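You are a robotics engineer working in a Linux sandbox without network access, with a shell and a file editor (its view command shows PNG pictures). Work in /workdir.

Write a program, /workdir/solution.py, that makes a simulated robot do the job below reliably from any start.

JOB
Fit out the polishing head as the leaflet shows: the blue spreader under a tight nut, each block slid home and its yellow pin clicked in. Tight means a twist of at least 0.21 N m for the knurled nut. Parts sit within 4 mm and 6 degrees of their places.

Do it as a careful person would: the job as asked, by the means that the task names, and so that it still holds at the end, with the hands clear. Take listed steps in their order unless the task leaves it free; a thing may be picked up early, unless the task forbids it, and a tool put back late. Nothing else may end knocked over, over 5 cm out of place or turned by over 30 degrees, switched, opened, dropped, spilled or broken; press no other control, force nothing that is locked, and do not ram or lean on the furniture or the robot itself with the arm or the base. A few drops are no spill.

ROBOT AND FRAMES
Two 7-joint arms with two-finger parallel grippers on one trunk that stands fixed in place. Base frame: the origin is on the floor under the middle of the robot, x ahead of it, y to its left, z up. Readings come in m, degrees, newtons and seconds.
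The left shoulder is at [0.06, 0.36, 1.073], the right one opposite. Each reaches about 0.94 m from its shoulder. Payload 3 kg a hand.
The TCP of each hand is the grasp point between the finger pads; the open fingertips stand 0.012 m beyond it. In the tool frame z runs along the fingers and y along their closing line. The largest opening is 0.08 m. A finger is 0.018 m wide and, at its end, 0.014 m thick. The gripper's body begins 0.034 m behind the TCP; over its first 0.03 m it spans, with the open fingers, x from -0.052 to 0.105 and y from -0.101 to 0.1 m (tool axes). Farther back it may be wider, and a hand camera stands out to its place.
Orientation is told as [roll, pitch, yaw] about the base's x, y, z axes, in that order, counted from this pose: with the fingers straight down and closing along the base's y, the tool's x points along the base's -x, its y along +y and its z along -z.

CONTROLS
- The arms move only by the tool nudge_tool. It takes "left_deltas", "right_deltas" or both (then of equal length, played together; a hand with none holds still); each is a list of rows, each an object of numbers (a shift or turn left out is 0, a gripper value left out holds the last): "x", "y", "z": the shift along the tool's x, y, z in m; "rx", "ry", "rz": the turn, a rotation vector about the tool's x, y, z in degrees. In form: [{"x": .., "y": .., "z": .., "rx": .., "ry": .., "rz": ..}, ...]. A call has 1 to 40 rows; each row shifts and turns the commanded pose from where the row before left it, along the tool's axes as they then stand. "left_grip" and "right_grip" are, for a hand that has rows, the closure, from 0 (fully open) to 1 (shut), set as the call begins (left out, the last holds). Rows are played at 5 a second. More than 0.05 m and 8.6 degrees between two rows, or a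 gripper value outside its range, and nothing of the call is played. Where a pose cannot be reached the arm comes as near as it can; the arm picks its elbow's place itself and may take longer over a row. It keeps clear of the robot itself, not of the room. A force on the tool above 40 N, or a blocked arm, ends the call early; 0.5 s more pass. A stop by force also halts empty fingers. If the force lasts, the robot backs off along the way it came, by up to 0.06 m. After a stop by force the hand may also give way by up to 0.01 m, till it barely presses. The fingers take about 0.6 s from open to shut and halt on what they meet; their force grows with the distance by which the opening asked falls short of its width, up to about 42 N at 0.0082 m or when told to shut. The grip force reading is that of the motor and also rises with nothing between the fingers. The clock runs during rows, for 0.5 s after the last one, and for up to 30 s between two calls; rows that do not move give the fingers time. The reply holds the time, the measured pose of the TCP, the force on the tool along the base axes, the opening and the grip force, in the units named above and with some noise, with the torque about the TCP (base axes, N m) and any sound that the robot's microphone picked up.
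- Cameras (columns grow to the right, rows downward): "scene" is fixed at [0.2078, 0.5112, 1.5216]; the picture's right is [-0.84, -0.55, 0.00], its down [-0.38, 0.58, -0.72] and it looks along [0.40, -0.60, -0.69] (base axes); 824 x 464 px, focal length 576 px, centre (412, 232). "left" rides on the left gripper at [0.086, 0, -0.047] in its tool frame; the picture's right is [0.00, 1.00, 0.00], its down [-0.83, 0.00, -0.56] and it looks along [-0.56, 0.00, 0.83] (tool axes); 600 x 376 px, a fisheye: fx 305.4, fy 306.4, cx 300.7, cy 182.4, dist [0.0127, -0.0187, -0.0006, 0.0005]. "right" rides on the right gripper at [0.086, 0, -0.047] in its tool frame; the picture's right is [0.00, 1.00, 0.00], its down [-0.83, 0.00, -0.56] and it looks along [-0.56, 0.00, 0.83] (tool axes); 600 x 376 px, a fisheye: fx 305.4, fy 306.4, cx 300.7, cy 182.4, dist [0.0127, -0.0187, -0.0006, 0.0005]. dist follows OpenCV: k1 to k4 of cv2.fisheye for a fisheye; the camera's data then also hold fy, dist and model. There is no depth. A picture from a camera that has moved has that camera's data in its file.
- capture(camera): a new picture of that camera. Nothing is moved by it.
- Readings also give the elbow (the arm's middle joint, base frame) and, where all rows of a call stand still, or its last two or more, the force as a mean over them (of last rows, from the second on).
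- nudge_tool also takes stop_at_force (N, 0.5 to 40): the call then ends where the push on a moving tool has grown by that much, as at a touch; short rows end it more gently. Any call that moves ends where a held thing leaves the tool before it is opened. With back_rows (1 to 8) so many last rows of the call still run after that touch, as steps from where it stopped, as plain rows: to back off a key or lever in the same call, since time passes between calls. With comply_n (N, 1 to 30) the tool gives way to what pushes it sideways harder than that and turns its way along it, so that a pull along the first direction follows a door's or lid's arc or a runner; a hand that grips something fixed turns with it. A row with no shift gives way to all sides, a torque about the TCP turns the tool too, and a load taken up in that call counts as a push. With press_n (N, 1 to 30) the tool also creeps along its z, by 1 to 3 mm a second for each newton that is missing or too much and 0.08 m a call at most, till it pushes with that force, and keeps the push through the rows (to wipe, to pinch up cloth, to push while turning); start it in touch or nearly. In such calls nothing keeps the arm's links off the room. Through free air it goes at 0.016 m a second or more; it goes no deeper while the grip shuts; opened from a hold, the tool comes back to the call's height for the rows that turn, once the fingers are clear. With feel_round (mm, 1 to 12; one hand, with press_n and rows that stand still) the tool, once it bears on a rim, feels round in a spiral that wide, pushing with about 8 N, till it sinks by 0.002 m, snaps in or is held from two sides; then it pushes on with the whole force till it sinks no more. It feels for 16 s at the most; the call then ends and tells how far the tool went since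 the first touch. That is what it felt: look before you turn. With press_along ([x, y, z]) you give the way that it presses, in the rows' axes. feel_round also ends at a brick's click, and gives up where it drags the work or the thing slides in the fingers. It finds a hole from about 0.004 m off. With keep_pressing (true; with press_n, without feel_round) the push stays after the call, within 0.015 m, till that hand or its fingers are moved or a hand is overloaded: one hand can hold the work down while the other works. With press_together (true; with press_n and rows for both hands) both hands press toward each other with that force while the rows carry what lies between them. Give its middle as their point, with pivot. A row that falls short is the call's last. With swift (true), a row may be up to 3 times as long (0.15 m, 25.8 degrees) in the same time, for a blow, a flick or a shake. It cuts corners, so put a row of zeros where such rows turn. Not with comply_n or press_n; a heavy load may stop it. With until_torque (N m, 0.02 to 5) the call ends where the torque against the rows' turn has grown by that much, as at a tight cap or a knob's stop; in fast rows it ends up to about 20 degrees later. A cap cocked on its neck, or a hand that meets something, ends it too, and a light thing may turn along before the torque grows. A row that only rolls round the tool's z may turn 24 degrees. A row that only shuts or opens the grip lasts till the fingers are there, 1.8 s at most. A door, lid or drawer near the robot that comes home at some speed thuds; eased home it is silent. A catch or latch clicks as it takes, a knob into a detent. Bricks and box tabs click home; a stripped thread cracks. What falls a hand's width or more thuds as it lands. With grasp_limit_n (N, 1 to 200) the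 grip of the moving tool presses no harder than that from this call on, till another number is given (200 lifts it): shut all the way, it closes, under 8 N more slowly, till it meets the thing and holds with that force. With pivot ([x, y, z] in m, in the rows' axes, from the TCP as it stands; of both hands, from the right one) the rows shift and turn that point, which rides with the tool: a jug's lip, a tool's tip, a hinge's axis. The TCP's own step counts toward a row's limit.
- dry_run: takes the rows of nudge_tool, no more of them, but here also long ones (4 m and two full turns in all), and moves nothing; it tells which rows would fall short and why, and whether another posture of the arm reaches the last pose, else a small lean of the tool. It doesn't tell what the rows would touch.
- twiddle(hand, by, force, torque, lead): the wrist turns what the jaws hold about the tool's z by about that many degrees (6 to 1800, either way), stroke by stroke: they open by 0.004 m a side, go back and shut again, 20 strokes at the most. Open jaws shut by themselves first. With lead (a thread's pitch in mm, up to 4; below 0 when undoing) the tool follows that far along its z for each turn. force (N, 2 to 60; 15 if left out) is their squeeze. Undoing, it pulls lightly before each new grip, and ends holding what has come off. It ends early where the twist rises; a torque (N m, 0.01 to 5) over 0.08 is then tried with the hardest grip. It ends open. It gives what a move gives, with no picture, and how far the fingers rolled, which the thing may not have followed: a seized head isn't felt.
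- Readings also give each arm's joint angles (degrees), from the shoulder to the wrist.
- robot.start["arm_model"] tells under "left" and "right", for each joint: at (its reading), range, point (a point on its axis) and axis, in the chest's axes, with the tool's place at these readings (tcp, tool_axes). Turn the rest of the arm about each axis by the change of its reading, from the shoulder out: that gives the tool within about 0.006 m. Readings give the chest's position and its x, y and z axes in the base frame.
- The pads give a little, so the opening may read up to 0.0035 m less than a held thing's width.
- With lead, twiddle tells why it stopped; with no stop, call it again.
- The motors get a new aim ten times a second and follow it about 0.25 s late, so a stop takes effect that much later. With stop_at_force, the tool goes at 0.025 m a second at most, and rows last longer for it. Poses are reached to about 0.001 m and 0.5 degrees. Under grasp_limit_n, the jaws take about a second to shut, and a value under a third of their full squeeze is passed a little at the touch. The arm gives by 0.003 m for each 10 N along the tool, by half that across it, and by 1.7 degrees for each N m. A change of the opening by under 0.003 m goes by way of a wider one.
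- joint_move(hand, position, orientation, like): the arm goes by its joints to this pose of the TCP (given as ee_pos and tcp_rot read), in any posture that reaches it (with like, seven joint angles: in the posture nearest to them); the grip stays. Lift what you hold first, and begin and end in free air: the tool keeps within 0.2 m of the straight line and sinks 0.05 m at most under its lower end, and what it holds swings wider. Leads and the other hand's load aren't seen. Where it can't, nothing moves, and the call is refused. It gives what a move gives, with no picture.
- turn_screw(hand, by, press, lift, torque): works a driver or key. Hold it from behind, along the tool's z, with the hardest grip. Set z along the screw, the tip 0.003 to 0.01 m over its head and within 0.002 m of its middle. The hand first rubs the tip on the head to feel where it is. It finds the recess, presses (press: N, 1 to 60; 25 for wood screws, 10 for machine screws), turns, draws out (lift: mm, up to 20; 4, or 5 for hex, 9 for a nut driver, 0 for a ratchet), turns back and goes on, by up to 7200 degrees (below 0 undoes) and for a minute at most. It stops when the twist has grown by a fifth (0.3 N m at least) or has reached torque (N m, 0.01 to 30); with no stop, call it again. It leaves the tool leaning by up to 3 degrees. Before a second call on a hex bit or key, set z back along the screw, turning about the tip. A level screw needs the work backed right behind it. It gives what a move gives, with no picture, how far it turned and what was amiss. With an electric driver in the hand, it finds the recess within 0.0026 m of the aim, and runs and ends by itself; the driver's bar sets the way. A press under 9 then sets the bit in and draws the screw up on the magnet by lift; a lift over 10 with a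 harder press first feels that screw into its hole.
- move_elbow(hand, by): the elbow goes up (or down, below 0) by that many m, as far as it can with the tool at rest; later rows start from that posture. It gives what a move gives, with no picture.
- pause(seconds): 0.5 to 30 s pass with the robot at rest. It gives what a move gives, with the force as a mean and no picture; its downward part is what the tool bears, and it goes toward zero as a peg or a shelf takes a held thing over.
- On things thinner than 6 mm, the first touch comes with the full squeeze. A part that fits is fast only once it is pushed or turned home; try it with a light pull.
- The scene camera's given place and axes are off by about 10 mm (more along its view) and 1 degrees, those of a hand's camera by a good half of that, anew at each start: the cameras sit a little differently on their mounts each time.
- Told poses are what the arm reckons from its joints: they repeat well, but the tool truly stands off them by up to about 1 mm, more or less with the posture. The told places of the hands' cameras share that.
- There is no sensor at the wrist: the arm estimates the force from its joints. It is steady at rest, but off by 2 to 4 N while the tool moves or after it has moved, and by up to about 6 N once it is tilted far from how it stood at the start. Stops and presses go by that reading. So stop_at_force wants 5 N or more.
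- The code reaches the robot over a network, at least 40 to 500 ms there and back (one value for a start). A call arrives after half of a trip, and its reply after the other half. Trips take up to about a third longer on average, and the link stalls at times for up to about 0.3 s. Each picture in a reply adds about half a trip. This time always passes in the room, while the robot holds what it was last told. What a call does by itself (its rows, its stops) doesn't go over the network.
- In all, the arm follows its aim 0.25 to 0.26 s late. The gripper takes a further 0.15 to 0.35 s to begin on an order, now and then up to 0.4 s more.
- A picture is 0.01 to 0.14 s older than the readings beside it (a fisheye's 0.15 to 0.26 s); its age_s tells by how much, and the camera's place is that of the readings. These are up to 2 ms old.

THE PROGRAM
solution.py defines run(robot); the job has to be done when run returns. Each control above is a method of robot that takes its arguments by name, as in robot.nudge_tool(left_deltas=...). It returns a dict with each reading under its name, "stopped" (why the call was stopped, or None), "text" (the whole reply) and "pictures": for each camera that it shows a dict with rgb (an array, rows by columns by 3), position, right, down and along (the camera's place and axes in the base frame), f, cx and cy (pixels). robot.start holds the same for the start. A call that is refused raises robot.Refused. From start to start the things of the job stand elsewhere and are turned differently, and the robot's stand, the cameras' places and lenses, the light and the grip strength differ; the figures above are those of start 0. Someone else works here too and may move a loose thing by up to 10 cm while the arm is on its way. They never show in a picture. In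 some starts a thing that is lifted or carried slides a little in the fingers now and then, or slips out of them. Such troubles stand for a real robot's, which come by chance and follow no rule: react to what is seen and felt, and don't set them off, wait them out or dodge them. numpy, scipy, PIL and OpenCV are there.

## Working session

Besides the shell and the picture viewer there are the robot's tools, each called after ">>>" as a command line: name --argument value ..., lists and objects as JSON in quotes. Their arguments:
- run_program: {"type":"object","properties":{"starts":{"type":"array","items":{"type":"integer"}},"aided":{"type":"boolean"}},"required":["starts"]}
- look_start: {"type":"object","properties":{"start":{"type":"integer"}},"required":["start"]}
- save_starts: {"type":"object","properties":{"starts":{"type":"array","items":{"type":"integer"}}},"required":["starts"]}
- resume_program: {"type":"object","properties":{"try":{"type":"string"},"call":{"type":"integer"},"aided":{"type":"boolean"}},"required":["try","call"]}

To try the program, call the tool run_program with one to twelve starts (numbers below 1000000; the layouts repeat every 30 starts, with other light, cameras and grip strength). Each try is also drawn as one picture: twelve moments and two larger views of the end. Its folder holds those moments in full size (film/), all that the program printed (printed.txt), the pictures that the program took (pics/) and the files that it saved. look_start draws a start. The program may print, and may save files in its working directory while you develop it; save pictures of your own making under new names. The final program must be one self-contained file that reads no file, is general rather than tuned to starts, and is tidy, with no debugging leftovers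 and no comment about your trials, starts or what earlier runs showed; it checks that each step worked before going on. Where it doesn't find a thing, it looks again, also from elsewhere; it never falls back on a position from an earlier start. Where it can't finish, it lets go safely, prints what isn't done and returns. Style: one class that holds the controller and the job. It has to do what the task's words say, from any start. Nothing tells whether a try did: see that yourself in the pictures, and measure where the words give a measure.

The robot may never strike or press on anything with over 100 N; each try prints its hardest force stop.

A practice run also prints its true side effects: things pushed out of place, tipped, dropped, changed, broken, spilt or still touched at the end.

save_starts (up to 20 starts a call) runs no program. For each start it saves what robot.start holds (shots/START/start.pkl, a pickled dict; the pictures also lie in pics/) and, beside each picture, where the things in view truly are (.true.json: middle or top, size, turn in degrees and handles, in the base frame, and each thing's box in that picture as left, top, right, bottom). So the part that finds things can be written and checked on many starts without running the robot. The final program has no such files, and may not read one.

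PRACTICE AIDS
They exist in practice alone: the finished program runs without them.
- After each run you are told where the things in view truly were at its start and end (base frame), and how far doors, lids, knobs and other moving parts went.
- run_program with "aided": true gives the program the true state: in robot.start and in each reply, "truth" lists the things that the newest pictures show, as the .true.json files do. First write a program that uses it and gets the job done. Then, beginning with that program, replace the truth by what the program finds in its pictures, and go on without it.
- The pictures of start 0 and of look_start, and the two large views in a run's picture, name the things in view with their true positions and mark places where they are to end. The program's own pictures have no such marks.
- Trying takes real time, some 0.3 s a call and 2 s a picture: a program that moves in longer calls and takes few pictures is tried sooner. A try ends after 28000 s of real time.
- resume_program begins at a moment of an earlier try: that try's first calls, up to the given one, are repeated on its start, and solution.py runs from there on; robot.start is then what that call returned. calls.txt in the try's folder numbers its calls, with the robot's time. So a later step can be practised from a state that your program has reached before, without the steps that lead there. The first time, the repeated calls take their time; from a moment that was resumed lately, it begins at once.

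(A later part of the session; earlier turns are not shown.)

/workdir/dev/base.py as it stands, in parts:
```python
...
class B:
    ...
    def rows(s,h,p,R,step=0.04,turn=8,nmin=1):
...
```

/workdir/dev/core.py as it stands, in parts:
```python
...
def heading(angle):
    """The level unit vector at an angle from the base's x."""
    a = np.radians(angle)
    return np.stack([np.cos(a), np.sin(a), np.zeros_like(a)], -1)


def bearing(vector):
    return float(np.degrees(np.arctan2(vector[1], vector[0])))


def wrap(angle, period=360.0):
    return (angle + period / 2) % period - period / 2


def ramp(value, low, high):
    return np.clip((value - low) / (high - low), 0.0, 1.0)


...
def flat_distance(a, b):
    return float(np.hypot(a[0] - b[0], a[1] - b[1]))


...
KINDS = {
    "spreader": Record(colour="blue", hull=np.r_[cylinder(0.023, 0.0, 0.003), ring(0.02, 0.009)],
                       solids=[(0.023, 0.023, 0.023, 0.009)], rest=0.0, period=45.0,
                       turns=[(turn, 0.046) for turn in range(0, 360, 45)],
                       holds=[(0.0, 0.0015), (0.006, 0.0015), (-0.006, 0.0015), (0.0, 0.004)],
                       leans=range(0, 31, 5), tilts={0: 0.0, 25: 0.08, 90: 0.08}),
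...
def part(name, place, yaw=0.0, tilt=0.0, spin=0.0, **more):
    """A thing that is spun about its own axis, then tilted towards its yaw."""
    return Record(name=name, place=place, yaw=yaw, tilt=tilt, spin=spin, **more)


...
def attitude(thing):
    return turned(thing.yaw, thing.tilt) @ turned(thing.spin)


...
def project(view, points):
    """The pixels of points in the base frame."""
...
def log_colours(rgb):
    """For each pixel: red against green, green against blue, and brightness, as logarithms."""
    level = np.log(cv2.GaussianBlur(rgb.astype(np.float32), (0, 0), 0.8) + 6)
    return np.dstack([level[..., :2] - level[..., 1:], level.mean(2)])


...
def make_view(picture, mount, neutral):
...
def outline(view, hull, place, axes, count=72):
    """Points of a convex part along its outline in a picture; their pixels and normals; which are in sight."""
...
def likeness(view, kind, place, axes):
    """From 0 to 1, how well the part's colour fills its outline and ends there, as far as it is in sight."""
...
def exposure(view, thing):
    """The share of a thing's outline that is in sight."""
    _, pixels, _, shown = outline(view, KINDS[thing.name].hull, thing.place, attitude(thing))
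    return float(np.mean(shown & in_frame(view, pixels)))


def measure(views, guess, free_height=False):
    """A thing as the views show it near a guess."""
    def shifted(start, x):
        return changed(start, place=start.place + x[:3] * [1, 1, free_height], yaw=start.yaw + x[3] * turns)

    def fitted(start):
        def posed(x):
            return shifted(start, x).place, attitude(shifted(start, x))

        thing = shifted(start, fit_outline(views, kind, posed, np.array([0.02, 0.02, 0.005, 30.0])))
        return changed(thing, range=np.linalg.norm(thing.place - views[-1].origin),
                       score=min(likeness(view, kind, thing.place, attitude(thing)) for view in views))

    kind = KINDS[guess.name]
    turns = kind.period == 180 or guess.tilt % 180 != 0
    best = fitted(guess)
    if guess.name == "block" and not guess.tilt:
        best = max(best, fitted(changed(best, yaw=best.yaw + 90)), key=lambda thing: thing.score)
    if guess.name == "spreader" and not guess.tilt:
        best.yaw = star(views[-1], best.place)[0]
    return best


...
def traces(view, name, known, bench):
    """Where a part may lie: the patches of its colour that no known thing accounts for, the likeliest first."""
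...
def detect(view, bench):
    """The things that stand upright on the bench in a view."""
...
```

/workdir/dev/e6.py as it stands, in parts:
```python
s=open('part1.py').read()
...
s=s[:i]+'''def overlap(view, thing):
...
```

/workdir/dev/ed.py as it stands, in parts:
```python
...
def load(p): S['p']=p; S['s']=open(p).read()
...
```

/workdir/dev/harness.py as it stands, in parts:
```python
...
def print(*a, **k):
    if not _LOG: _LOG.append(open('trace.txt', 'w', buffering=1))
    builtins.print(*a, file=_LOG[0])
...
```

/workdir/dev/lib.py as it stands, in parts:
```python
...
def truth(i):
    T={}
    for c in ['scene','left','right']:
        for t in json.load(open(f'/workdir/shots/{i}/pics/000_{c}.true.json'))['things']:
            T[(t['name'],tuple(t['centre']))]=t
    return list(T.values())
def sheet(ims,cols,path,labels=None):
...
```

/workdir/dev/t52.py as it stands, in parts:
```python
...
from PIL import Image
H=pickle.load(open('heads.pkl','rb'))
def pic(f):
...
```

```bash
cd /workdir/dev; sed -n 328,392p part1.py; cat exp2.py | head -120
```

```text
def pixel_size(view, point):
    return np.linalg.norm(point - view.origin) / view.focal[0]


def log_colours(rgb):
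    """For each pixel: red against green, green against blue, and brightness, as logarithms."""
    level = np.log(cv2.GaussianBlur(rgb.astype(np.float32), (0, 0), 0.8) + 6)
    return np.dstack([level[..., :2] - level[..., 1:], level.mean(2)])


def colour_masks(rgb, neutral):
    """From 0 to 1, how far each pixel has the colours of the parts, of the rack and of the stone mat."""
    red, yellow, light = np.moveaxis(log_colours(rgb) - neutral, -1, 0)
    glint = ramp(rgb[..., 0].astype(np.float32), 235, 252)
    salmon = ramp(red - yellow, 0.08, 0.14) * ramp(red, 0.15, 0.22) * ramp(light, -0.4, -0.15)
    masks = {"blue": ramp(-yellow, 0.12, 0.3),
             "brass": ramp(yellow * (1 + 3 * glint), 0.15, 0.45),
             "yellow": ramp(yellow, 0.45, 0.75),
             "brown": ramp(red + yellow, 0.12, 0.3) * ramp(red - yellow, -0.1, -0.03) * (1 - salmon),
             "tan": ramp(yellow, 0.1, 0.26) * ramp(yellow - red, 0.02, 0.1),
             "salmon": salmon}
    return {name: mask.astype(np.float32) for name, mask in masks.items()}


def make_view(picture, mount, neutral):
    u, _, vt = np.linalg.svd(np.array([picture["right"], picture["down"], picture["along"]], float).T)
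    view = Record(rgb=np.asarray(picture["rgb"]), told_axes=u @ vt,
                  told_origin=np.array(picture["position"], float),
                  centre=np.array([picture["cx"], picture["cy"]], float),
                  focal=np.array([picture["f"], picture.get("fy", picture["f"])], float),
                  dist=np.array(picture["dist"], float) if picture.get("model") == "fisheye" else None)
    view.grey = view.rgb.astype(np.float32).mean(2)
    view.masks = colour_masks(view.rgb, neutral)
    view.blockers = np.zeros((0, 7))
    return remounted(view, mount)


def level_grid(xs, ys, z):
    return np.stack(np.broadcast_arrays(xs[:, None], ys[None, :], z), -1)


def match_head(view, middle, reach):
    """Where the pattern of the eight rails fits best within reach of a point on the level of the disc."""
    cell, half, yaws = 0.003, 24, np.arange(0.0, 90.0, 6.0)
    xs, ys = (value + np.arange(-reach - half * cell, reach + half * cell, cell) for value in middle[:2])
    pixels = project(view, level_grid(xs, ys, middle[2] + RAIL_TOP / 2))
    seen = in_frame(view, pixels).astype(np.uint8)
    red = sample(np.log(view.rgb[..., 0].astype(np.float32) + 8), pixels)
    red = np.minimum(red - cv2.GaussianBlur(red, (0, 0), 0.015 / cell), 0.3) * seen
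    ticks = np.arange(-half, half + 1) * cell
    whole = cv2.erode(seen, np.ones((half, half), np.uint8))
    scores = []
    for yaw in yaws:
        local = np.abs(level_grid(ticks, ticks, 0.0) @ turned(yaw))[..., :2]
        far, near = local.max(-1), local.min(-1)
        rails = (far > RAIL_START) & (far < RAIL_END) & (near > RAIL_INNER) & (near < RAIL_OUTER)
        pattern = -cv2.GaussianBlur(rails.astype(np.float32), (0, 0), 1.0)
        scores.append(np.pad(cv2.matchTemplate(red, pattern, cv2.TM_CCOEFF_NORMED), half) * whole)
    k, i, j = np.unravel_index(np.argmax(scores), np.shape(scores))
    return Record(place=np.array([xs[i], ys[j], middle[2]]), yaw=yaws[k], score=scores[k][i, j])


def find_hole(view, guess, radius, reach):

def run(robot):
    import time
    R = Logged(robot); f = HeadFitter(R); t0 = time.process_time()
    try:
        f.run()
    except Exception:
        traceback.print_exc(file=_LOG[0]); builtins.print(traceback.format_exc()[-300:])
    finally:
        print('head', f.head, f.slot_yaw, f.head_for, 'cpu', time.process_time() - t0)
        R.save(head=f.head, slot_yaw=f.slot_yaw, mount=f.mount, neutral=f.neutral, head_for=f.head_for)
```

```bash
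cd /workdir/dev; cat ms.py; cat lib.py | head -60; grep -n "class Logged" -A70 logged.py 2>/dev/null | head -120; cat mk.sh
```

```text
"""ms.py RUN "start:idx,idx start:idx" [cols] -> contact sheet over several starts"""
import sys,glob
from lib import *
ims,labels=[],[]
for item in sys.argv[2].split():
    st,ii=item.split(':'); L=pickle.load(open(f'/workdir/runs/{sys.argv[1]}_start{st}/log.pkl','rb'))
    for i in ii.split(','):
        k=int(i) if i[0]!='c' else next(j for j,e in enumerate(L) if int(e['tag'].split()[0][1:])>=int(i[1:]))
        ims.append(L[k]['pic']['rgb']); labels.append(f"s{st} #{k} {L[k]['tag']}")
sheet(ims,int(sys.argv[3]) if len(sys.argv)>3 else 3,'/workdir/v/a.png',labels)
import numpy as np, cv2, pickle, json
from PIL import Image, ImageDraw
def cam_R(p): 
    R=np.array([p['right'],p['down'],p['along']],float).T
    u,s,vt=np.linalg.svd(R); return u@vt
def project(p,X):
    X=np.asarray(X,float)
    q=(X-np.asarray(p['position']))@cam_R(p)
    if p.get('model')=='fisheye':
        r=np.hypot(q[...,0],q[...,1])+1e-12
        th=np.arctan2(r,q[...,2]); k=p['dist']; t2=th*th
        td=th*(1+t2*(k[0]+t2*(k[1]+t2*(k[2]+t2*k[3]))))
        return np.stack([p['cx']+p['f']*td*q[...,0]/r,p['cy']+p['fy']*td*q[...,1]/r],-1)
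    return np.stack([p['cx']+p['f']*q[...,0]/q[...,2],p['cy']+p['f']*q[...,1]/q[...,2]],-1)
def ray(p,uv):
    uv=np.asarray(uv,float)
    if p.get('model')=='fisheye':
        x=(uv[...,0]-p['cx'])/p['f']; y=(uv[...,1]-p['cy'])/p['fy']
        td=np.hypot(x,y)+1e-12; th=td.copy(); k=p['dist']
        for _ in range(10):
            t2=th*th; th=td/(1+t2*(k[0]+t2*(k[1]+t2*(k[2]+t2*k[3]))))
        q=np.stack([np.sin(th)*x/td,np.sin(th)*y/td,np.cos(th)],-1)
    else:
        q=np.stack([(uv[...,0]-p['cx'])/p['f'],(uv[...,1]-p['cy'])/p['f'],np.ones(uv.shape[:-1])],-1)
        q/=np.linalg.norm(q,axis=-1,keepdims=True)
    return q@cam_R(p).T
def hit(p,uv,z):
    d=ray(p,uv); o=np.asarray(p['position'])
    return o+d*((z-o[2])/d[...,2:3])
def top(p,c,half,z,res=0.001,interp=cv2.INTER_CUBIC):
    n=int(round(2*half/res))
    g=(np.arange(n)-(n-1)/2)*res
    X=np.stack(np.broadcast_arrays(c[0]-g[:,None],c[1]-g[None,:],z),-1)
    uv=project(p,X).astype(np.float32)
    return cv2.remap(p['rgb'],uv[...,0],uv[...,1],interp)
def start(i): return pickle.load(open(f'/workdir/shots/{i}/start.pkl','rb'))
def truth(i):
    T={}
    for c in ['scene','left','right']:
        for t in json.load(open(f'/workdir/shots/{i}/pics/000_{c}.true.json'))['things']:
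            T[(t['name'],tuple(t['centre']))]=t
    return list(T.values())
def sheet(ims,cols,path,labels=None):
    h=max(m.shape[0] for m in ims); w=max(m.shape[1] for m in ims)
    rows=(len(ims)+cols-1)//cols
    o=Image.new('RGB',(w*cols,h*rows))
    for j,m in enumerate(ims):
        m=Image.fromarray(m).convert('RGB')
        if labels is not None: ImageDraw.Draw(m).text((3,3),str(labels[j]),fill='red',font_size=16)
        o.paste(m,((j%cols)*w,(j//cols)*h))
    o.save(path)
from scipy.spatial.transform import Rotation as Rot
def corr(p,c):
    q=dict(p); R=cam_R(p); q['position']=p['position']+R@c[:3]
    R=R@Rot.from_rotvec(c[3:6]).as_matrix()
    q['right'],q['down'],q['along']=R.T
    return q
def plane(p,o,eu,ev,hu,hv,res,grid=0.005,gain=1.0):
    """picture on plane through o; columns along eu, rows along -ev"""
    u=np.arange(hu[0],hu[1]+1e-9,res); v=np.arange(hv[1],hv[0]-1e-9,-res)
#!/bin/bash
# mk.sh [exp.py]: builds core.py and solution.py (with the dev harness when an experiment file is given)
cd /workdir/dev; cat part1.py part2.py > core.py
if [ -n "$1" ]; then cat core.py harness.py wrap.py $1 > ../solution.py; else cp core.py ../solution.py; fi
```

```bash
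cd /workdir/dev; cat harness.py wrap.py; cat t48.py | head -50
```

```text
# ======================= dev harness =======================
import pickle, traceback, builtins
_LOG = []
def print(*a, **k):
    if not _LOG: _LOG.append(open('trace.txt', 'w', buffering=1))
    builtins.print(*a, file=_LOG[0])
class Logged:
    def __init__(s, robot):
        s._r = robot; s.start = robot.start; s.Refused = robot.Refused; s.log = []; s.n = 0; s.tag = ''; s.quiet = False
    def __getattr__(s, name):
        f = getattr(s._r, name)
        def call(**kw):
            r = f(**kw); s.n += 1
            h = kw.get('hand') or kw.get('camera') or ('left' if 'left_deltas' in kw else 'right')
            if name == 'capture':
                s.log.append(dict(tag=f'c{s.n} {s.tag}', cam=h, pic=r['pictures'][h], truth=r.get('truth'), state={k: v for k, v in r.items() if k not in ('pictures', 'truth', 'text')}))
                print(f'  [{s.n}] pic#{len(s.log)-1} {h}')
            elif name != 'dry_run':
                o = {k: (len(v) if k.endswith('deltas') else (round(v, 3) if isinstance(v, float) else v)) for k, v in kw.items() if k not in ('hand', 'press_along', 'position', 'orientation', 'like', 'pivot')}
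                extra = {k: v for k, v in r.items() if k not in s.start and k != 'truth' and 'mean force' not in k and 'allow a turn' not in k and not k.startswith(('stopped', 'stops so'))}
                print(f"  [{s.n}] {name[:5]} {h[0]} {str(o).replace(chr(39),'').replace('right_','').replace('left_','')} t{r['time']} {r[h+'_ee_pos']} {r[h+'_tcp_rot']} F{r[h+'_contact_force']} Tz{r[h+'_torque'][2]} w{r[h+'_grip_width']} q{[round(q) for q in r[h+'_joint angles']]} e{[round(q,2) for q in r[h+'_elbow']]}", ('STOP:' + r['stopped'][:110]) if r['stopped'] else '', extra or '')
            return r
        return call
    def save(s, **extra):
        pickle.dump(s.log, open('log.pkl', 'wb')); pickle.dump(extra, open('extra.pkl', 'wb'))

def _show(x):
    if isinstance(x, Record):
        if hasattr(x, 'thing'): return f"<{x.thing.name}@{np.round(x.thing.place,4)} y{x.thing.yaw:.0f} t{x.thing.tilt:.0f} {x.hand} lean{x.lean:.0f} off{np.round(x.offset,3)} turn{x.turn} way{x.way} sw{x.sweep:.3f} w{x.width} cost{x.cost:.0f} yaws {x.pick_yaw:.0f}>{x.place_yaw:.0f} seat {np.round(x.seat.place,4)} t{x.seat.tilt} final={x.seat.final}>"
        if hasattr(x, 'rgb'): return 'view'
        if hasattr(x, 'entry'): return f"<seat {x.name} {np.round(x.place,4)}" + (f" s{x.score:.2f}>" if hasattr(x, 'score') else '>')
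        if hasattr(x, 'score'): return f"<{x.name}@{np.round(x.place,4)} y{x.yaw:.1f} t{x.tilt:.0f} s{x.score:.2f}>"
        return 'rec'
    if isinstance(x, np.ndarray): return str(np.round(x, 4))
    if isinstance(x, (tuple, list)): return '(' + ', '.join(map(_show, x)) + ')'
    if isinstance(x, float): return f'{x:.4f}'
    return str(x)
def _wrap(name):
    f = getattr(HeadFitter, name)
    def g(self, *a, **k):
        old = self.robot.tag; self.robot.tag = name
        if name in _LOUD: print(f'> {name}', *map(_show, a[1:3] if name == 'examine' else a[:1]))
        try:
            r = f(self, *a, **k)
        except Exception as e:
            print(f'! {name}: {e!r}'); raise
        finally:
            self.robot.tag = old
        if r is not None: print(f'< {name} =', _show(r))
        return r
    setattr(HeadFitter, name, g)
_LOUD = ['find_head', 'calibrate', 'pick', 'set_down', 'fit_spreader', 'fit_nut', 'fit_block', 'fit_pin', 'recover', 'inspect', 'press_pin', 'examine', 'secure', 'turn_over']
for _n in _LOUD + ['bring', 'survey', 'tighten', 'is_seated']:
    if hasattr(HeadFitter, _n): _wrap(_n)
_measure, _sag, _locate = measure, sag, locate
def measure(views, guess, *a, **k):
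    r = _measure(views, guess, *a, **k)
    import sys
    if sys._getframe(1).f_code.co_name in ('pick', 'shows_seated'): print(f'    measure {_show(r)}')
    return r
def sag(view, thing):
    r = _sag(view, thing); print(f'    sag {r:.4f}'); return r
def locate(*a):
    r = _locate(*a); print(f'    locate {_show(r)}'); return r
from d16 import *
import sys
for run in sys.argv[1:]:
  for label,name,spot,t,V,f in cases(run):
    th=locate(V,name,spot,f.bench); c=np.array(t['centre'])
    e=th.place+attitude(th)[:,2]*TOP[name]/2-c
    print(f"{run} {label} {name} t{t['tilt']} c{np.round(c,3)} spot err {np.round(1000*(spot-c))} -> err {np.round(1000*e,1)} tilt {th.tilt:.0f} s{th.score:.2f}",flush=True)
```

```bash
cd /workdir/dev; cat > d61.py <<'EOF'
"""cases of picks: hover view and near view"""
import re,sys,glob,pickle,numpy as np
def picks(runs,name,core):
  for run in runs:
   for d in sorted(glob.glob(f'/workdir/runs/{run}*')):
    try: L=open(d+'/trace.txt').read().split('\n'); log=pickle.load(open(d+'/log.pkl','rb')); X=pickle.load(open(d+'/extra.pkl','rb'))
    except Exception: continue
    inpick=False
    for l in L:
        if l.startswith('> pick'):
            inpick=True; ms=[]; ps=[]
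        elif inpick and 'pic#' in l: ps.append(int(re.search(r'pic#(\d+)',l).group(1)))
        elif inpick and l.strip().startswith('measure'):
            m=re.search(r'<(\w+)@\[(.*?)\] y(\S+) t(\S+) s(\S+)>',l)
            if m: ms.append(core.part(m.group(1),np.array(m.group(2).split(),float),float(m.group(3)),float(m.group(4)),score=float(m.group(5))))
        elif inpick and (l.startswith('< pick') or l.startswith('Trouble')):
            inpick=False
            if len(ms)>=2 and ms[0].name==name:
                V=[core.make_view(log[k]['pic'],X['mount'][log[k]['cam']],X['neutral'][log[k]['cam']]) for k in ps[:3]]
                yield d.split('/')[-1]+f'#{ps[1]}',ms,V
EOF
cat > t61.py <<'EOF'
import core,lib,cv2
from d61 import *
ims=[];labels=[]
for label,ms,V in picks(['018_start203','018_start211','019_start214','024_start233','024_start241','027_start289','027_start296'],'block',core):
    if ms[-1].score<0.6:
        v=V[1]; k=core.KINDS['block']
        print(label,[round(core.likeness(w,k,ms[0].place,core.attitude(ms[0])),2) for w in V[:2]],ms[-1].score)
        im=v.rgb.copy(); m=np.dstack([(255*v.masks['brown']).astype(np.uint8)]*3)
        for th,c in ((ms[0],(0,255,0)),(ms[-1],(255,0,0))):
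            px=core.outline(v,k.hull,th.place,core.attitude(th))[1]
            for p in px: cv2.circle(m,(int(p[0]),int(p[1])),1,c,-1)
        ims+= [im[150:,150:450],m[150:,150:450]]; labels+=[label[4:],'']
lib.sheet(ims,6,'/workdir/v/a.png',labels)
EOF
python3 t61.py
```

```text
018_start203#29 [0.9, 0.49] 0.53
018_start211#33 [0.95, 0.49] 0.55
018_start211#38 [0.95, 0.58] 0.59
018_start211#43 [0.6, 0.4] 0.41
019_start214#38 [0.85, 0.48] 0.56
019_start214#45 [0.87, 0.48] 0.5
024_start233#62 [0.87, 0.44] 0.46
024_start241#47 [0.77, 0.51] 0.52
027_start289#22 [0.85, 0.47] 0.54
027_start289#40 [0.81, 0.41] 0.49
027_start296#42 [0.75, 0.5] 0.5
```

View /workdir/v/a.png

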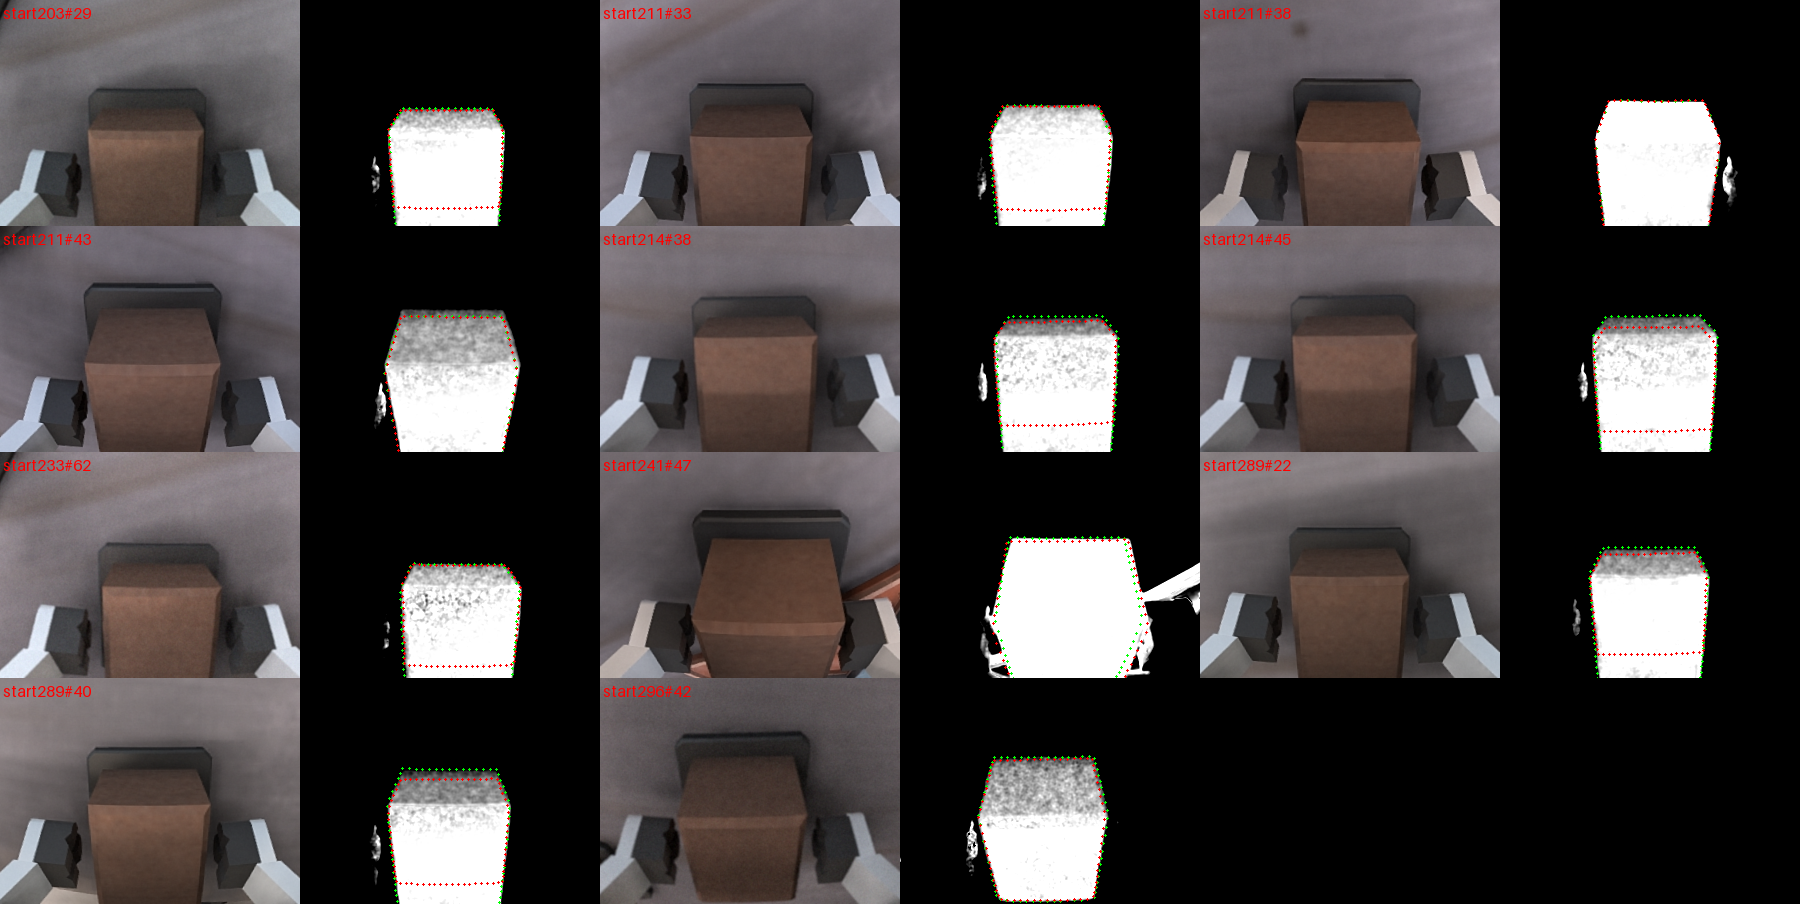

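```bash
cd /workdir/dev; cat > t62.py <<'EOF'
import core,lib,cv2
from d61 import *
import pickle
for label,ms,V in picks(['018_start203','018_start211','019_start214','024_start233','027_start289','027_start296'],'block',core):
    if ms[-1].score<0.6:
        v=V[1]; th=ms[0]; A=core.attitude(th)
        run=label.split('#')[0]; X=pickle.load(open(f'/workdir/runs/{run}/extra.pkl','rb')); cam=pickle.load(open(f'/workdir/runs/{run}/log.pkl','rb'))[int(label.split('#')[1])]['cam']
        LC=cv2.GaussianBlur(core.log_colours(v.rgb)-X['neutral'][cam],(0,0),2)
        s=np.sign((v.origin-th.place)@A[:,0])
        out=[]
        for p in ([s*0.021,0,0.010],[s*0.021,0,0.025],[s*0.012,0,0.036],[s*0.026,0,0.0056],[s*0.05,0,0]):
            px=core.project(v,th.place+A@np.array(p)).round().astype(int); out.append(str(np.round(LC[px[1],px[0]],2)))
        print(label,np.round(X['neutral'][cam],2),*out)
EOF
python3 t62.py
```

```text
018_start203#29 [0.02 0.02 5.02] [ 0.16  0.06 -0.97] [ 0.17  0.08 -0.82] [ 0.22  0.13 -0.58] [-0.01 -0.02 -0.98] [ 0.01 -0.04 -0.17]
018_start211#33 [ 0.06 -0.02  4.85] [ 0.17  0.09 -0.94] [ 0.19  0.1  -0.73] [ 0.22  0.14 -0.42] [ 0.01  0.   -0.79] [ 0.01 -0.05 -0.13]
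018_start211#38 [ 0.06 -0.02  4.85] [ 0.27  0.2  -0.83] [ 0.29  0.21 -0.7 ] [ 0.21  0.13 -0.39] [-0.03 -0.04 -0.91] [ 0.   -0.04 -0.09]
018_start211#43 [ 0.06 -0.02  4.85] [ 0.16  0.08 -0.63] [ 0.17  0.08 -0.52] [ 0.19  0.12 -0.42] [-0.01 -0.01 -1.02] [ 0.   -0.06 -0.11]
019_start214#38 [0.06 0.   4.8 ] [ 0.11  0.05 -0.76] [ 0.15  0.08 -0.61] [ 0.22  0.13 -0.25] [-0.02 -0.02 -0.79] [ 0.01 -0.04 -0.03]
019_start214#45 [0.06 0.   4.8 ] [ 0.11  0.04 -0.76] [ 0.15  0.06 -0.64] [ 0.22  0.13 -0.27] [-0.03 -0.02 -0.81] [ 0.01 -0.04 -0.02]
024_start233#62 [0.06 0.01 4.89] [ 0.15  0.09 -0.71] [ 0.16  0.1  -0.58] [ 0.22  0.13 -0.32] [-0.   -0.01 -0.74] [ 0.01 -0.04  0.06]
027_start289#22 [0.06 0.04 4.84] [ 0.12  0.05 -0.92] [ 0.16  0.07 -0.73] [ 0.21  0.13 -0.47] [-0.04 -0.03 -0.88] [-0.01 -0.05  0.06]
027_start289#40 [0.06 0.04 4.84] [ 0.13  0.04 -0.74] [ 0.14  0.07 -0.58] [ 0.21  0.14 -0.39] [-0.02 -0.01 -0.91] [ 0.   -0.05  0.02]
027_start296#42 [0.08 0.03 4.73] [ 0.14  0.07 -0.77] [ 0.17  0.09 -0.61] [ 0.19  0.12 -0.52] [-0.01 -0.01 -1.01] [-0.   -0.07 -0.17]
```

```bash
cd /workdir/dev; cp part1.py part1_027.py; cp part2.py part2_027.py; cat > e1.py <<'EOF'
import sys; sys.path.insert(0,'/workdir/dev')
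from ed import *
EOF
cat ed.py; cat > t63.py <<'EOF'
import core,lib,cv2,sys
from d61 import *
src=open('core.py').read()
def variant(*reps):
    import types; m=types.ModuleType('v'); s=src
    for a,b in reps: assert a in s; s=s.replace(a,b)
    exec(s,m.__dict__); return m
noflip=('if guess.name == "block" and not guess.tilt:','if guess.name == "block" and not guess.tilt and not free_height:')
M={'noflip':variant(noflip),'mask':variant(noflip,('ramp(red + yellow, 0.12, 0.3)','ramp(red + yellow, 0.08, 0.22)'))}
name=sys.argv[1]; m=M[name]; rows=[]
for label,ms,V in picks(['018','019','021','023','024','025','027'],'block',m):
    if ms[0].tilt: continue
    a=m.measure(V[:1],ms[0]); b=m.measure(V[:2],a,free_height=True)
    rows.append((label,np.hypot(*(a.place-b.place)[:2])*1000,(b.place-a.place)[2]*1000,m.wrap(b.yaw-a.yaw,180),a.score,b.score,np.hypot(*(a.place-ms[0].place)[:2])*1000))
A=np.array([r[1:] for r in rows]); print(name,len(A))
for k,n in enumerate(['dxy','dz','dyaw','s1','s2','vs old']): print(' ',n,np.round(np.quantile(A[:,k],[0,.01,.1,.5,.9,.99,1]),2))
for r in rows:
    if r[1]>1.3 or abs(r[2])>2.5 or r[5]<0.5: print('  ',r[0],np.round(r[1:],2))
EOF
(python3 t63.py noflip > o1.txt & python3 t63.py mask > o2.txt; wait); cat o1.txt o2.txt
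```

```text
"""tiny edit helpers: from ed import *; load('part2.py'); rep(a,b); method(name,new); func(name,new); save()"""
import re
S={}
def load(p): S['p']=p; S['s']=open(p).read()
def save(): open(S['p'],'w').write(S['s'])
def rep(a,b):
    assert S['s'].count(a)==1,(S['s'].count(a),a)
    S['s']=S['s'].replace(a,b)
def method(name,new):
    s=S['s']; m=re.search(r'^    def '+name+r'\(.*?(?=^    def |^    # ----|^\ndef |\Z)',s,re.S|re.M); assert m,name
    new=new.strip('\n'); S['s']=s[:m.start()]+(new+'\n\n' if new else '')+s[m.end():]
def func(name,new):
    s=S['s']; m=re.search(r'^def '+name+r'\(.*?(?=^def |^@|^# |^[A-Z]|\Z)',s,re.S|re.M); assert m,name
    new=new.strip('\n'); S['s']=s[:m.start()]+(new+'\n\n\n' if new else '')+s[m.end():]
noflip 276
  dxy [0.02 0.04 0.09 0.27 0.67 2.49 4.06]
  dz [-1.73 -1.27 -0.67 -0.07  0.46  1.55  4.36]
  dyaw [-0.73 -0.62 -0.28 -0.02  0.29  0.8   1.13]
  s1 [0.6  0.73 0.9  0.99 1.   1.   1.  ]
  s2 [0.31 0.41 0.58 0.89 0.99 1.   1.  ]
  vs old [0.   0.01 0.02 0.04 0.06 0.08 0.09]
   018_start200#43 [ 0.78 -1.14  0.25  0.75  0.49  0.04]
   018_start203#29 [ 0.67 -0.19  0.1   0.9   0.49  0.05]
   018_start211#33 [ 0.4  -0.6   0.06  0.95  0.49  0.03]
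   018_start211#43 [ 0.12  0.1  -0.25  0.6   0.41  0.01]
   018_start211#48 [2.67 4.36 0.74 0.84 0.89 0.04]
   019_start201#37 [ 0.33 -0.47  0.37  0.92  0.48  0.05]
   019_start201#44 [ 0.28 -0.44 -0.22  0.9   0.5   0.02]
   019_start201#61 [ 0.38 -0.35 -0.31  0.87  0.46  0.04]
   019_start214#38 [2.9  0.43 1.13 0.85 0.46 0.04]
   019_start214#45 [1.94 0.62 0.8  0.87 0.47 0.02]
   023_start230#42 [ 1.19 -1.33  0.07  0.68  0.45  0.04]
   024_start233#62 [ 0.56 -0.11 -0.61  0.87  0.43  0.03]
   024_start241#47 [2.43 3.76 0.59 0.77 0.52 0.04]
   025_start244#12 [ 0.86 -0.05  0.34  0.87  0.41  0.04]
   027_start289#22 [ 2.01 -0.72 -0.22  0.85  0.48  0.06]
   027_start289#40 [ 4.06 -0.1   0.19  0.81  0.41  0.06]
   027_start290#44 [ 0.69 -0.68 -0.17  0.73  0.31  0.06]
   027_start296#42 [ 1.68 -1.3   0.83  0.75  0.5   0.05]
mask 276
  dxy [0.04 0.06 0.22 0.49 0.88 1.28 2.77]
  dz [-0.8  -0.54  0.13  0.65  1.15  2.14  4.63]
  dyaw [-1.38 -0.66 -0.28  0.06  0.5   0.97  1.19]
  s1 [0.7  0.76 0.93 0.99 1.   1.   1.  ]
  s2 [0.27 0.49 0.59 0.87 0.99 1.   1.  ]
  vs old [0.01 0.04 0.1  0.23 0.43 0.99 2.67]
   018_start200#43 [ 0.31 -0.63  0.35  0.77  0.48  0.34]
   018_start211#48 [2.77 4.63 0.99 0.77 0.86 0.36]
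   019_start200#42 [ 0.42 -0.62  0.46  0.77  0.49  0.34]
   019_start213#33 [1.37 1.71 0.22 0.98 0.95 0.39]
   023_start230#42 [ 0.65 -0.8   0.36  0.7   0.46  0.32]
   024_start241#47 [2.44 3.81 1.16 0.71 0.5  0.24]
   025_start244#12 [0.29 1.03 0.48 0.97 0.49 0.21]
   027_start290#44 [ 0.4  -0.37 -0.07  0.75  0.27  0.38]
```

```bash
cd /workdir/dev; cat > t64.py <<'EOF'
import lib,cv2,types
from d61 import *
src=open('core.py').read().replace('ramp(red + yellow, 0.12, 0.3)','ramp(red + yellow, 0.08, 0.22)').replace('if guess.name == "block" and not guess.tilt:','if guess.name == "block" and not guess.tilt and not free_height:')
core=types.ModuleType('v'); exec(src,core.__dict__)
want=['018_start200#43','018_start211#48','019_start200#42','023_start230#42','024_start241#47','025_start244#12','027_start290#44','027_start289#40','019_start213#33']
ims=[];labels=[]
for label,ms,V in picks(sorted({w.split('#')[0] for w in want}),'block',core):
    if label in want:
        v=V[1]; k=core.KINDS['block']; b=core.measure(V[:2],ms[0],free_height=True)
        print(label,[round(core.likeness(w,k,ms[0].place,core.attitude(ms[0])),2) for w in V[:2]],ms[-1].score,core.exposure(v,ms[0]))
        im=v.rgb.copy(); m=np.dstack([(255*v.masks['brown']).astype(np.uint8)]*3)
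        for th,c in ((ms[0],(0,255,0)),(b,(255,0,0))):
            px=core.outline(v,k.hull,th.place,core.attitude(th))[1]
            for p in px: cv2.circle(m,(int(p[0]),int(p[1])),1,c,-1)
        ims+= [im[120:,150:450],m[120:,150:450]]; labels+=[label[4:],'']
lib.sheet(ims,6,'/workdir/v/a.png',labels)
EOF
python3 t64.py
```

```text
018_start200#43 [0.76, 0.48] 0.88 1.0
018_start211#48 [0.83, 0.69] 0.89 1.0
019_start200#42 [0.77, 0.49] 0.86 1.0
019_start213#33 [0.99, 0.95] 0.96 1.0
023_start230#42 [0.69, 0.45] 0.88 1.0
024_start241#47 [0.76, 0.49] 0.52 0.7638888888888888
025_start244#12 [0.96, 0.51] 0.55 0.6666666666666666
027_start289#40 [0.92, 0.55] 0.49 0.7361111111111112
027_start290#44 [0.74, 0.28] 0.58 1.0
```

View /workdir/v/a.png

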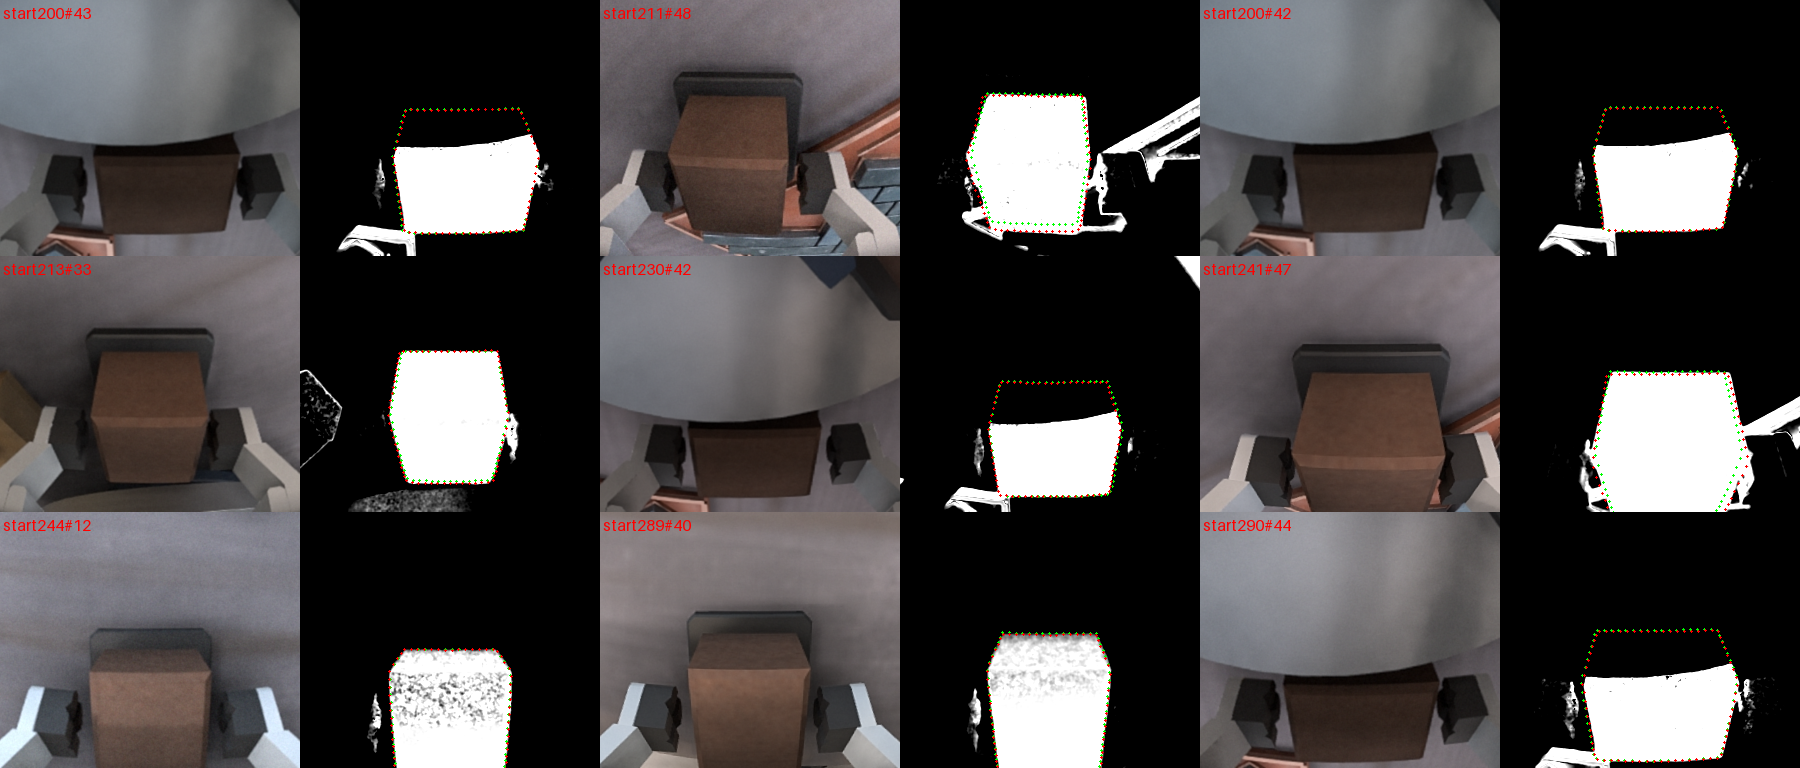

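```bash
cd /workdir/dev; cat > t65.py <<'EOF'
import lib,cv2,sys,types
from d61 import *
src=open('core.py').read()
s=src.replace('if guess.name == "block" and not guess.tilt:','if guess.name == "block" and not guess.tilt and not free_height:').replace('ramp(red + yellow, 0.12, 0.3)',f'ramp(red + yellow, {sys.argv[1]})')
m=types.ModuleType('v'); exec(s,m.__dict__)
H=pickle.load(open('heads.pkl','rb')); rows=[]
for label,ms,V in picks(['018','019','021','023','024','025','027'],'block',m):
    if ms[0].tilt: continue
    lay=int(label.split('start')[1].split('#')[0])%30
    T=[np.array(t['centre']) for t in lib.truth(lay) if 'block' in t['name']]
    if not T: continue
    t=min(T,key=lambda t:m.flat_distance(t,ms[0].place))
    if m.flat_distance(t,ms[0].place)>0.005: continue
    x,y=H[lay][:2]
    for v in V: v.blockers=np.array([(x,y,0,.105,.105,.105,.764)])
    a=m.measure(V[:1],ms[0]); b=m.measure(V[:2],a,free_height=True)
    fw=m.heading(m.bearing(V[1].origin-a.place))
    rows.append((label,1000*(a.place-t)@fw,1000*(b.place-t)@fw,a.score,b.score))
A=np.array([r[1:] for r in rows]); print(sys.argv[1],len(A))
for k,n in enumerate(['hover err','near err','s1','s2']): print(' ',n,np.round(np.quantile(A[:,k],[0,.01,.1,.5,.9,.99,1]),2))
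for r in rows:
    if abs(r[1])>1.8 or abs(r[2])>1.8: print('  ',r[0],np.round(r[1:],2))
EOF
(python3 t65.py "0.12, 0.3" > o1.txt & python3 t65.py "0.08, 0.22" > o2.txt; wait); cat o1.txt o2.txt
```

```text
0.12, 0.3 247
  hover err [-3.55 -2.36 -0.96 -0.1   0.99  1.83  1.92]
  near err [-4.28 -2.9  -1.3  -0.07  1.18  1.79  2.45]
  s1 [0.6  0.76 0.9  0.99 1.   1.   1.  ]
  s2 [0.41 0.42 0.59 0.89 0.99 1.   1.  ]
   018_start200#43 [-1.12 -1.88  0.88  0.87]
   018_start204#34 [-3.08 -2.54  1.    0.89]
   018_start211#43 [-3.55 -3.54  0.6   0.41]
   018_start211#48 [-2.1   0.57  0.84  0.89]
   019_start200#42 [-1.01 -2.04  0.89  0.82]
   019_start213#38 [-1.84 -2.15  0.85  0.83]
   019_start214#38 [ 0.6  -2.26  0.85  0.46]
   019_start214#45 [-1.28 -3.2   0.87  0.47]
   019_start218#23 [-2.14 -2.2   1.    0.71]
   019_start218#28 [-2.26 -2.41  1.    0.71]
   023_start224#29 [1.89 1.94 1.   0.66]
   023_start229#38 [-1.74 -2.17  0.95  0.94]
   023_start230#37 [1.92 2.45 0.9  0.85]
   024_start233#62 [-1.45 -1.97  0.87  0.43]
   024_start236#42 [-2.45 -1.61  0.71  0.7 ]
   024_start241#47 [-1.86  0.53  0.77  0.52]
   027_start289#22 [ 0.17 -1.84  0.85  0.48]
   027_start289#40 [-0.22 -4.28  0.81  0.41]
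   027_start294#38 [1.89 1.93 0.99 1.  ]
0.08, 0.22 247
  hover err [-2.65 -1.9  -0.83  0.01  1.16  1.96  2.23]
  near err [-1.97 -1.77 -0.56  0.52  1.79  2.41  2.9 ]
  s1 [0.71 0.84 0.93 0.99 1.   1.   1.  ]
  s2 [0.49 0.51 0.6  0.87 0.99 1.   1.  ]
   018_start202#38 [1.41 1.91 1.   0.97]
   018_start204#34 [-2.65 -1.97  1.    0.86]
   018_start210#27 [1.93 2.21 0.98 0.64]
   018_start211#48 [-1.81  0.96  0.77  0.86]
   019_start215#32 [1.89 2.29 1.   0.69]
   019_start216#27 [1.12 2.13 1.   1.  ]
   019_start217#38 [1.24 2.3  1.   0.55]
   019_start218#23 [-1.97 -1.73  1.    0.72]
   019_start218#28 [-2.07 -1.83  1.    0.7 ]
   023_start224#29 [2.08 2.5  1.   0.65]
   023_start224#46 [1.01 1.88 1.   0.65]
   023_start225#27 [1.06 1.81 0.95 0.95]
   023_start227#38 [1.32 2.06 1.   1.  ]
   023_start228#33 [1.43 1.99 1.   0.91]
   023_start229#48 [1.99 2.15 0.98 0.97]
   023_start230#37 [2.23 2.9  0.87 0.83]
   023_start231#37 [1.71 2.09 0.98 0.98]
   024_start232#33 [1.34 1.83 1.   0.95]
   024_start235#32 [1.67 1.97 0.99 0.66]
   024_start236#37 [1.37 1.87 1.   0.67]
   024_start243#45 [1.21 1.97 0.98 0.95]
   025_start250#27 [1.22 2.21 0.97 0.85]
   025_start257#28 [1.41 1.94 1.   0.95]
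   027_start287#32 [1.33 1.88 1.   0.94]
   027_start287#37 [1.39 1.84 1.   0.97]
   027_start289#51 [1.03 1.84 1.   0.75]
   027_start291#37 [1.39 2.09 0.98 0.64]
   027_start292#28 [1.54 1.9  1.   0.97]
   027_start294#38 [1.9  2.6  1.   0.99]
```

```bash
cd /workdir/dev; cat > t66.py <<'EOF'
"""block detections and brown traces in logged pictures, old against new threshold"""
import lib,cv2,sys,types,glob,pickle,numpy as np
src=open('core.py').read()
def mk(th):
    m=types.ModuleType('v'); exec(src.replace('ramp(red + yellow, 0.12, 0.3)',f'ramp(red + yellow, {th})'),m.__dict__)
    for k in list(m.KINDS):
        if k!='block': del m.KINDS[k]
    return m
M=[mk('0.12, 0.3'),mk(sys.argv[1])]
tot=np.zeros((2,4),int); ims=[];labels=[]
for d in sorted(glob.glob('/workdir/runs/024*')+glob.glob('/workdir/runs/027*')):
    log=pickle.load(open(d+'/log.pkl','rb')); X=pickle.load(open(d+'/extra.pkl','rb')); lay=int(d.split('start')[1])%30
    T=[np.array(t['centre']) for t in lib.truth(lay) if 'block' in t['name']]
    x,y,z=X['head']
    for k,e in enumerate(log):
        if e['tag'].split()[-1] not in ('calibrate','survey'): continue
        res=[]
        for j,m in enumerate(M):
            v=m.make_view(e['pic'],X['mount'][e['cam']],X['neutral'][e['cam']]); v.blockers=np.array([(x,y,0,.105,.105,.105,.764)])
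            ok=lambda p:-0.4<p[0]-x<0.14 and -0.26<p[1]-y<0.6 and np.hypot(p[0]-x,p[1]-y)>0.105
            D=[t for t in m.detect(v,0.72) if ok(t.place)]
            good=[t for t in D if any(m.flat_distance(t.place,c)<0.01 for c in T)]
            tr=[p for p in m.traces(v,'block',D,0.72) if ok(p)]
            res.append((len(good),len(D)-len(good),len(tr)))
            tot[j]+=[*res[-1],1]
        if res[1][1]>res[0][1] or res[1][0]<res[0][0]: print(d[-12:],k,res)
print(tot)
EOF
(python3 t65.py "0.10, 0.24" > o1.txt & python3 t66.py "0.10, 0.24" > o2.txt; wait); cat o1.txt o2.txt
```

```text
0.10, 0.24 247
  hover err [-2.8  -1.99 -0.95 -0.09  1.09  1.85  2.13]
  near err [-2.18 -1.88 -0.72  0.32  1.59  2.21  2.76]
  s1 [0.74 0.88 0.92 1.   1.   1.   1.  ]
  s2 [0.47 0.51 0.6  0.87 0.99 1.   1.  ]
   018_start204#34 [-2.8  -2.18  1.    0.87]
   018_start210#27 [1.13 1.99 1.   0.65]
   018_start211#48 [-1.91  0.82  0.8   0.87]
   019_start200#42 [-1.25 -1.87  0.89  0.85]
   019_start215#32 [1.8  2.09 1.   0.7 ]
   019_start216#27 [1.03 1.95 1.   1.  ]
   019_start217#38 [1.13 2.06 1.   0.55]
   019_start218#23 [-2.06 -1.9   1.    0.72]
   019_start218#28 [-2.26 -2.02  1.    0.71]
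   023_start224#29 [2.   2.32 1.   0.65]
   023_start227#38 [1.23 1.87 1.   1.  ]
   023_start229#48 [1.83 1.93 0.98 0.97]
   023_start230#37 [2.13 2.76 0.88 0.84]
   023_start231#37 [1.58 1.86 0.98 0.98]
   025_start250#27 [1.11 1.94 0.97 0.86]
   027_start294#38 [1.86 2.37 1.   1.  ]
024_start232 6 [(3, 0, 0), (2, 0, 1)]
[[502   8 172 273]
 [510   8 208 273]]
```

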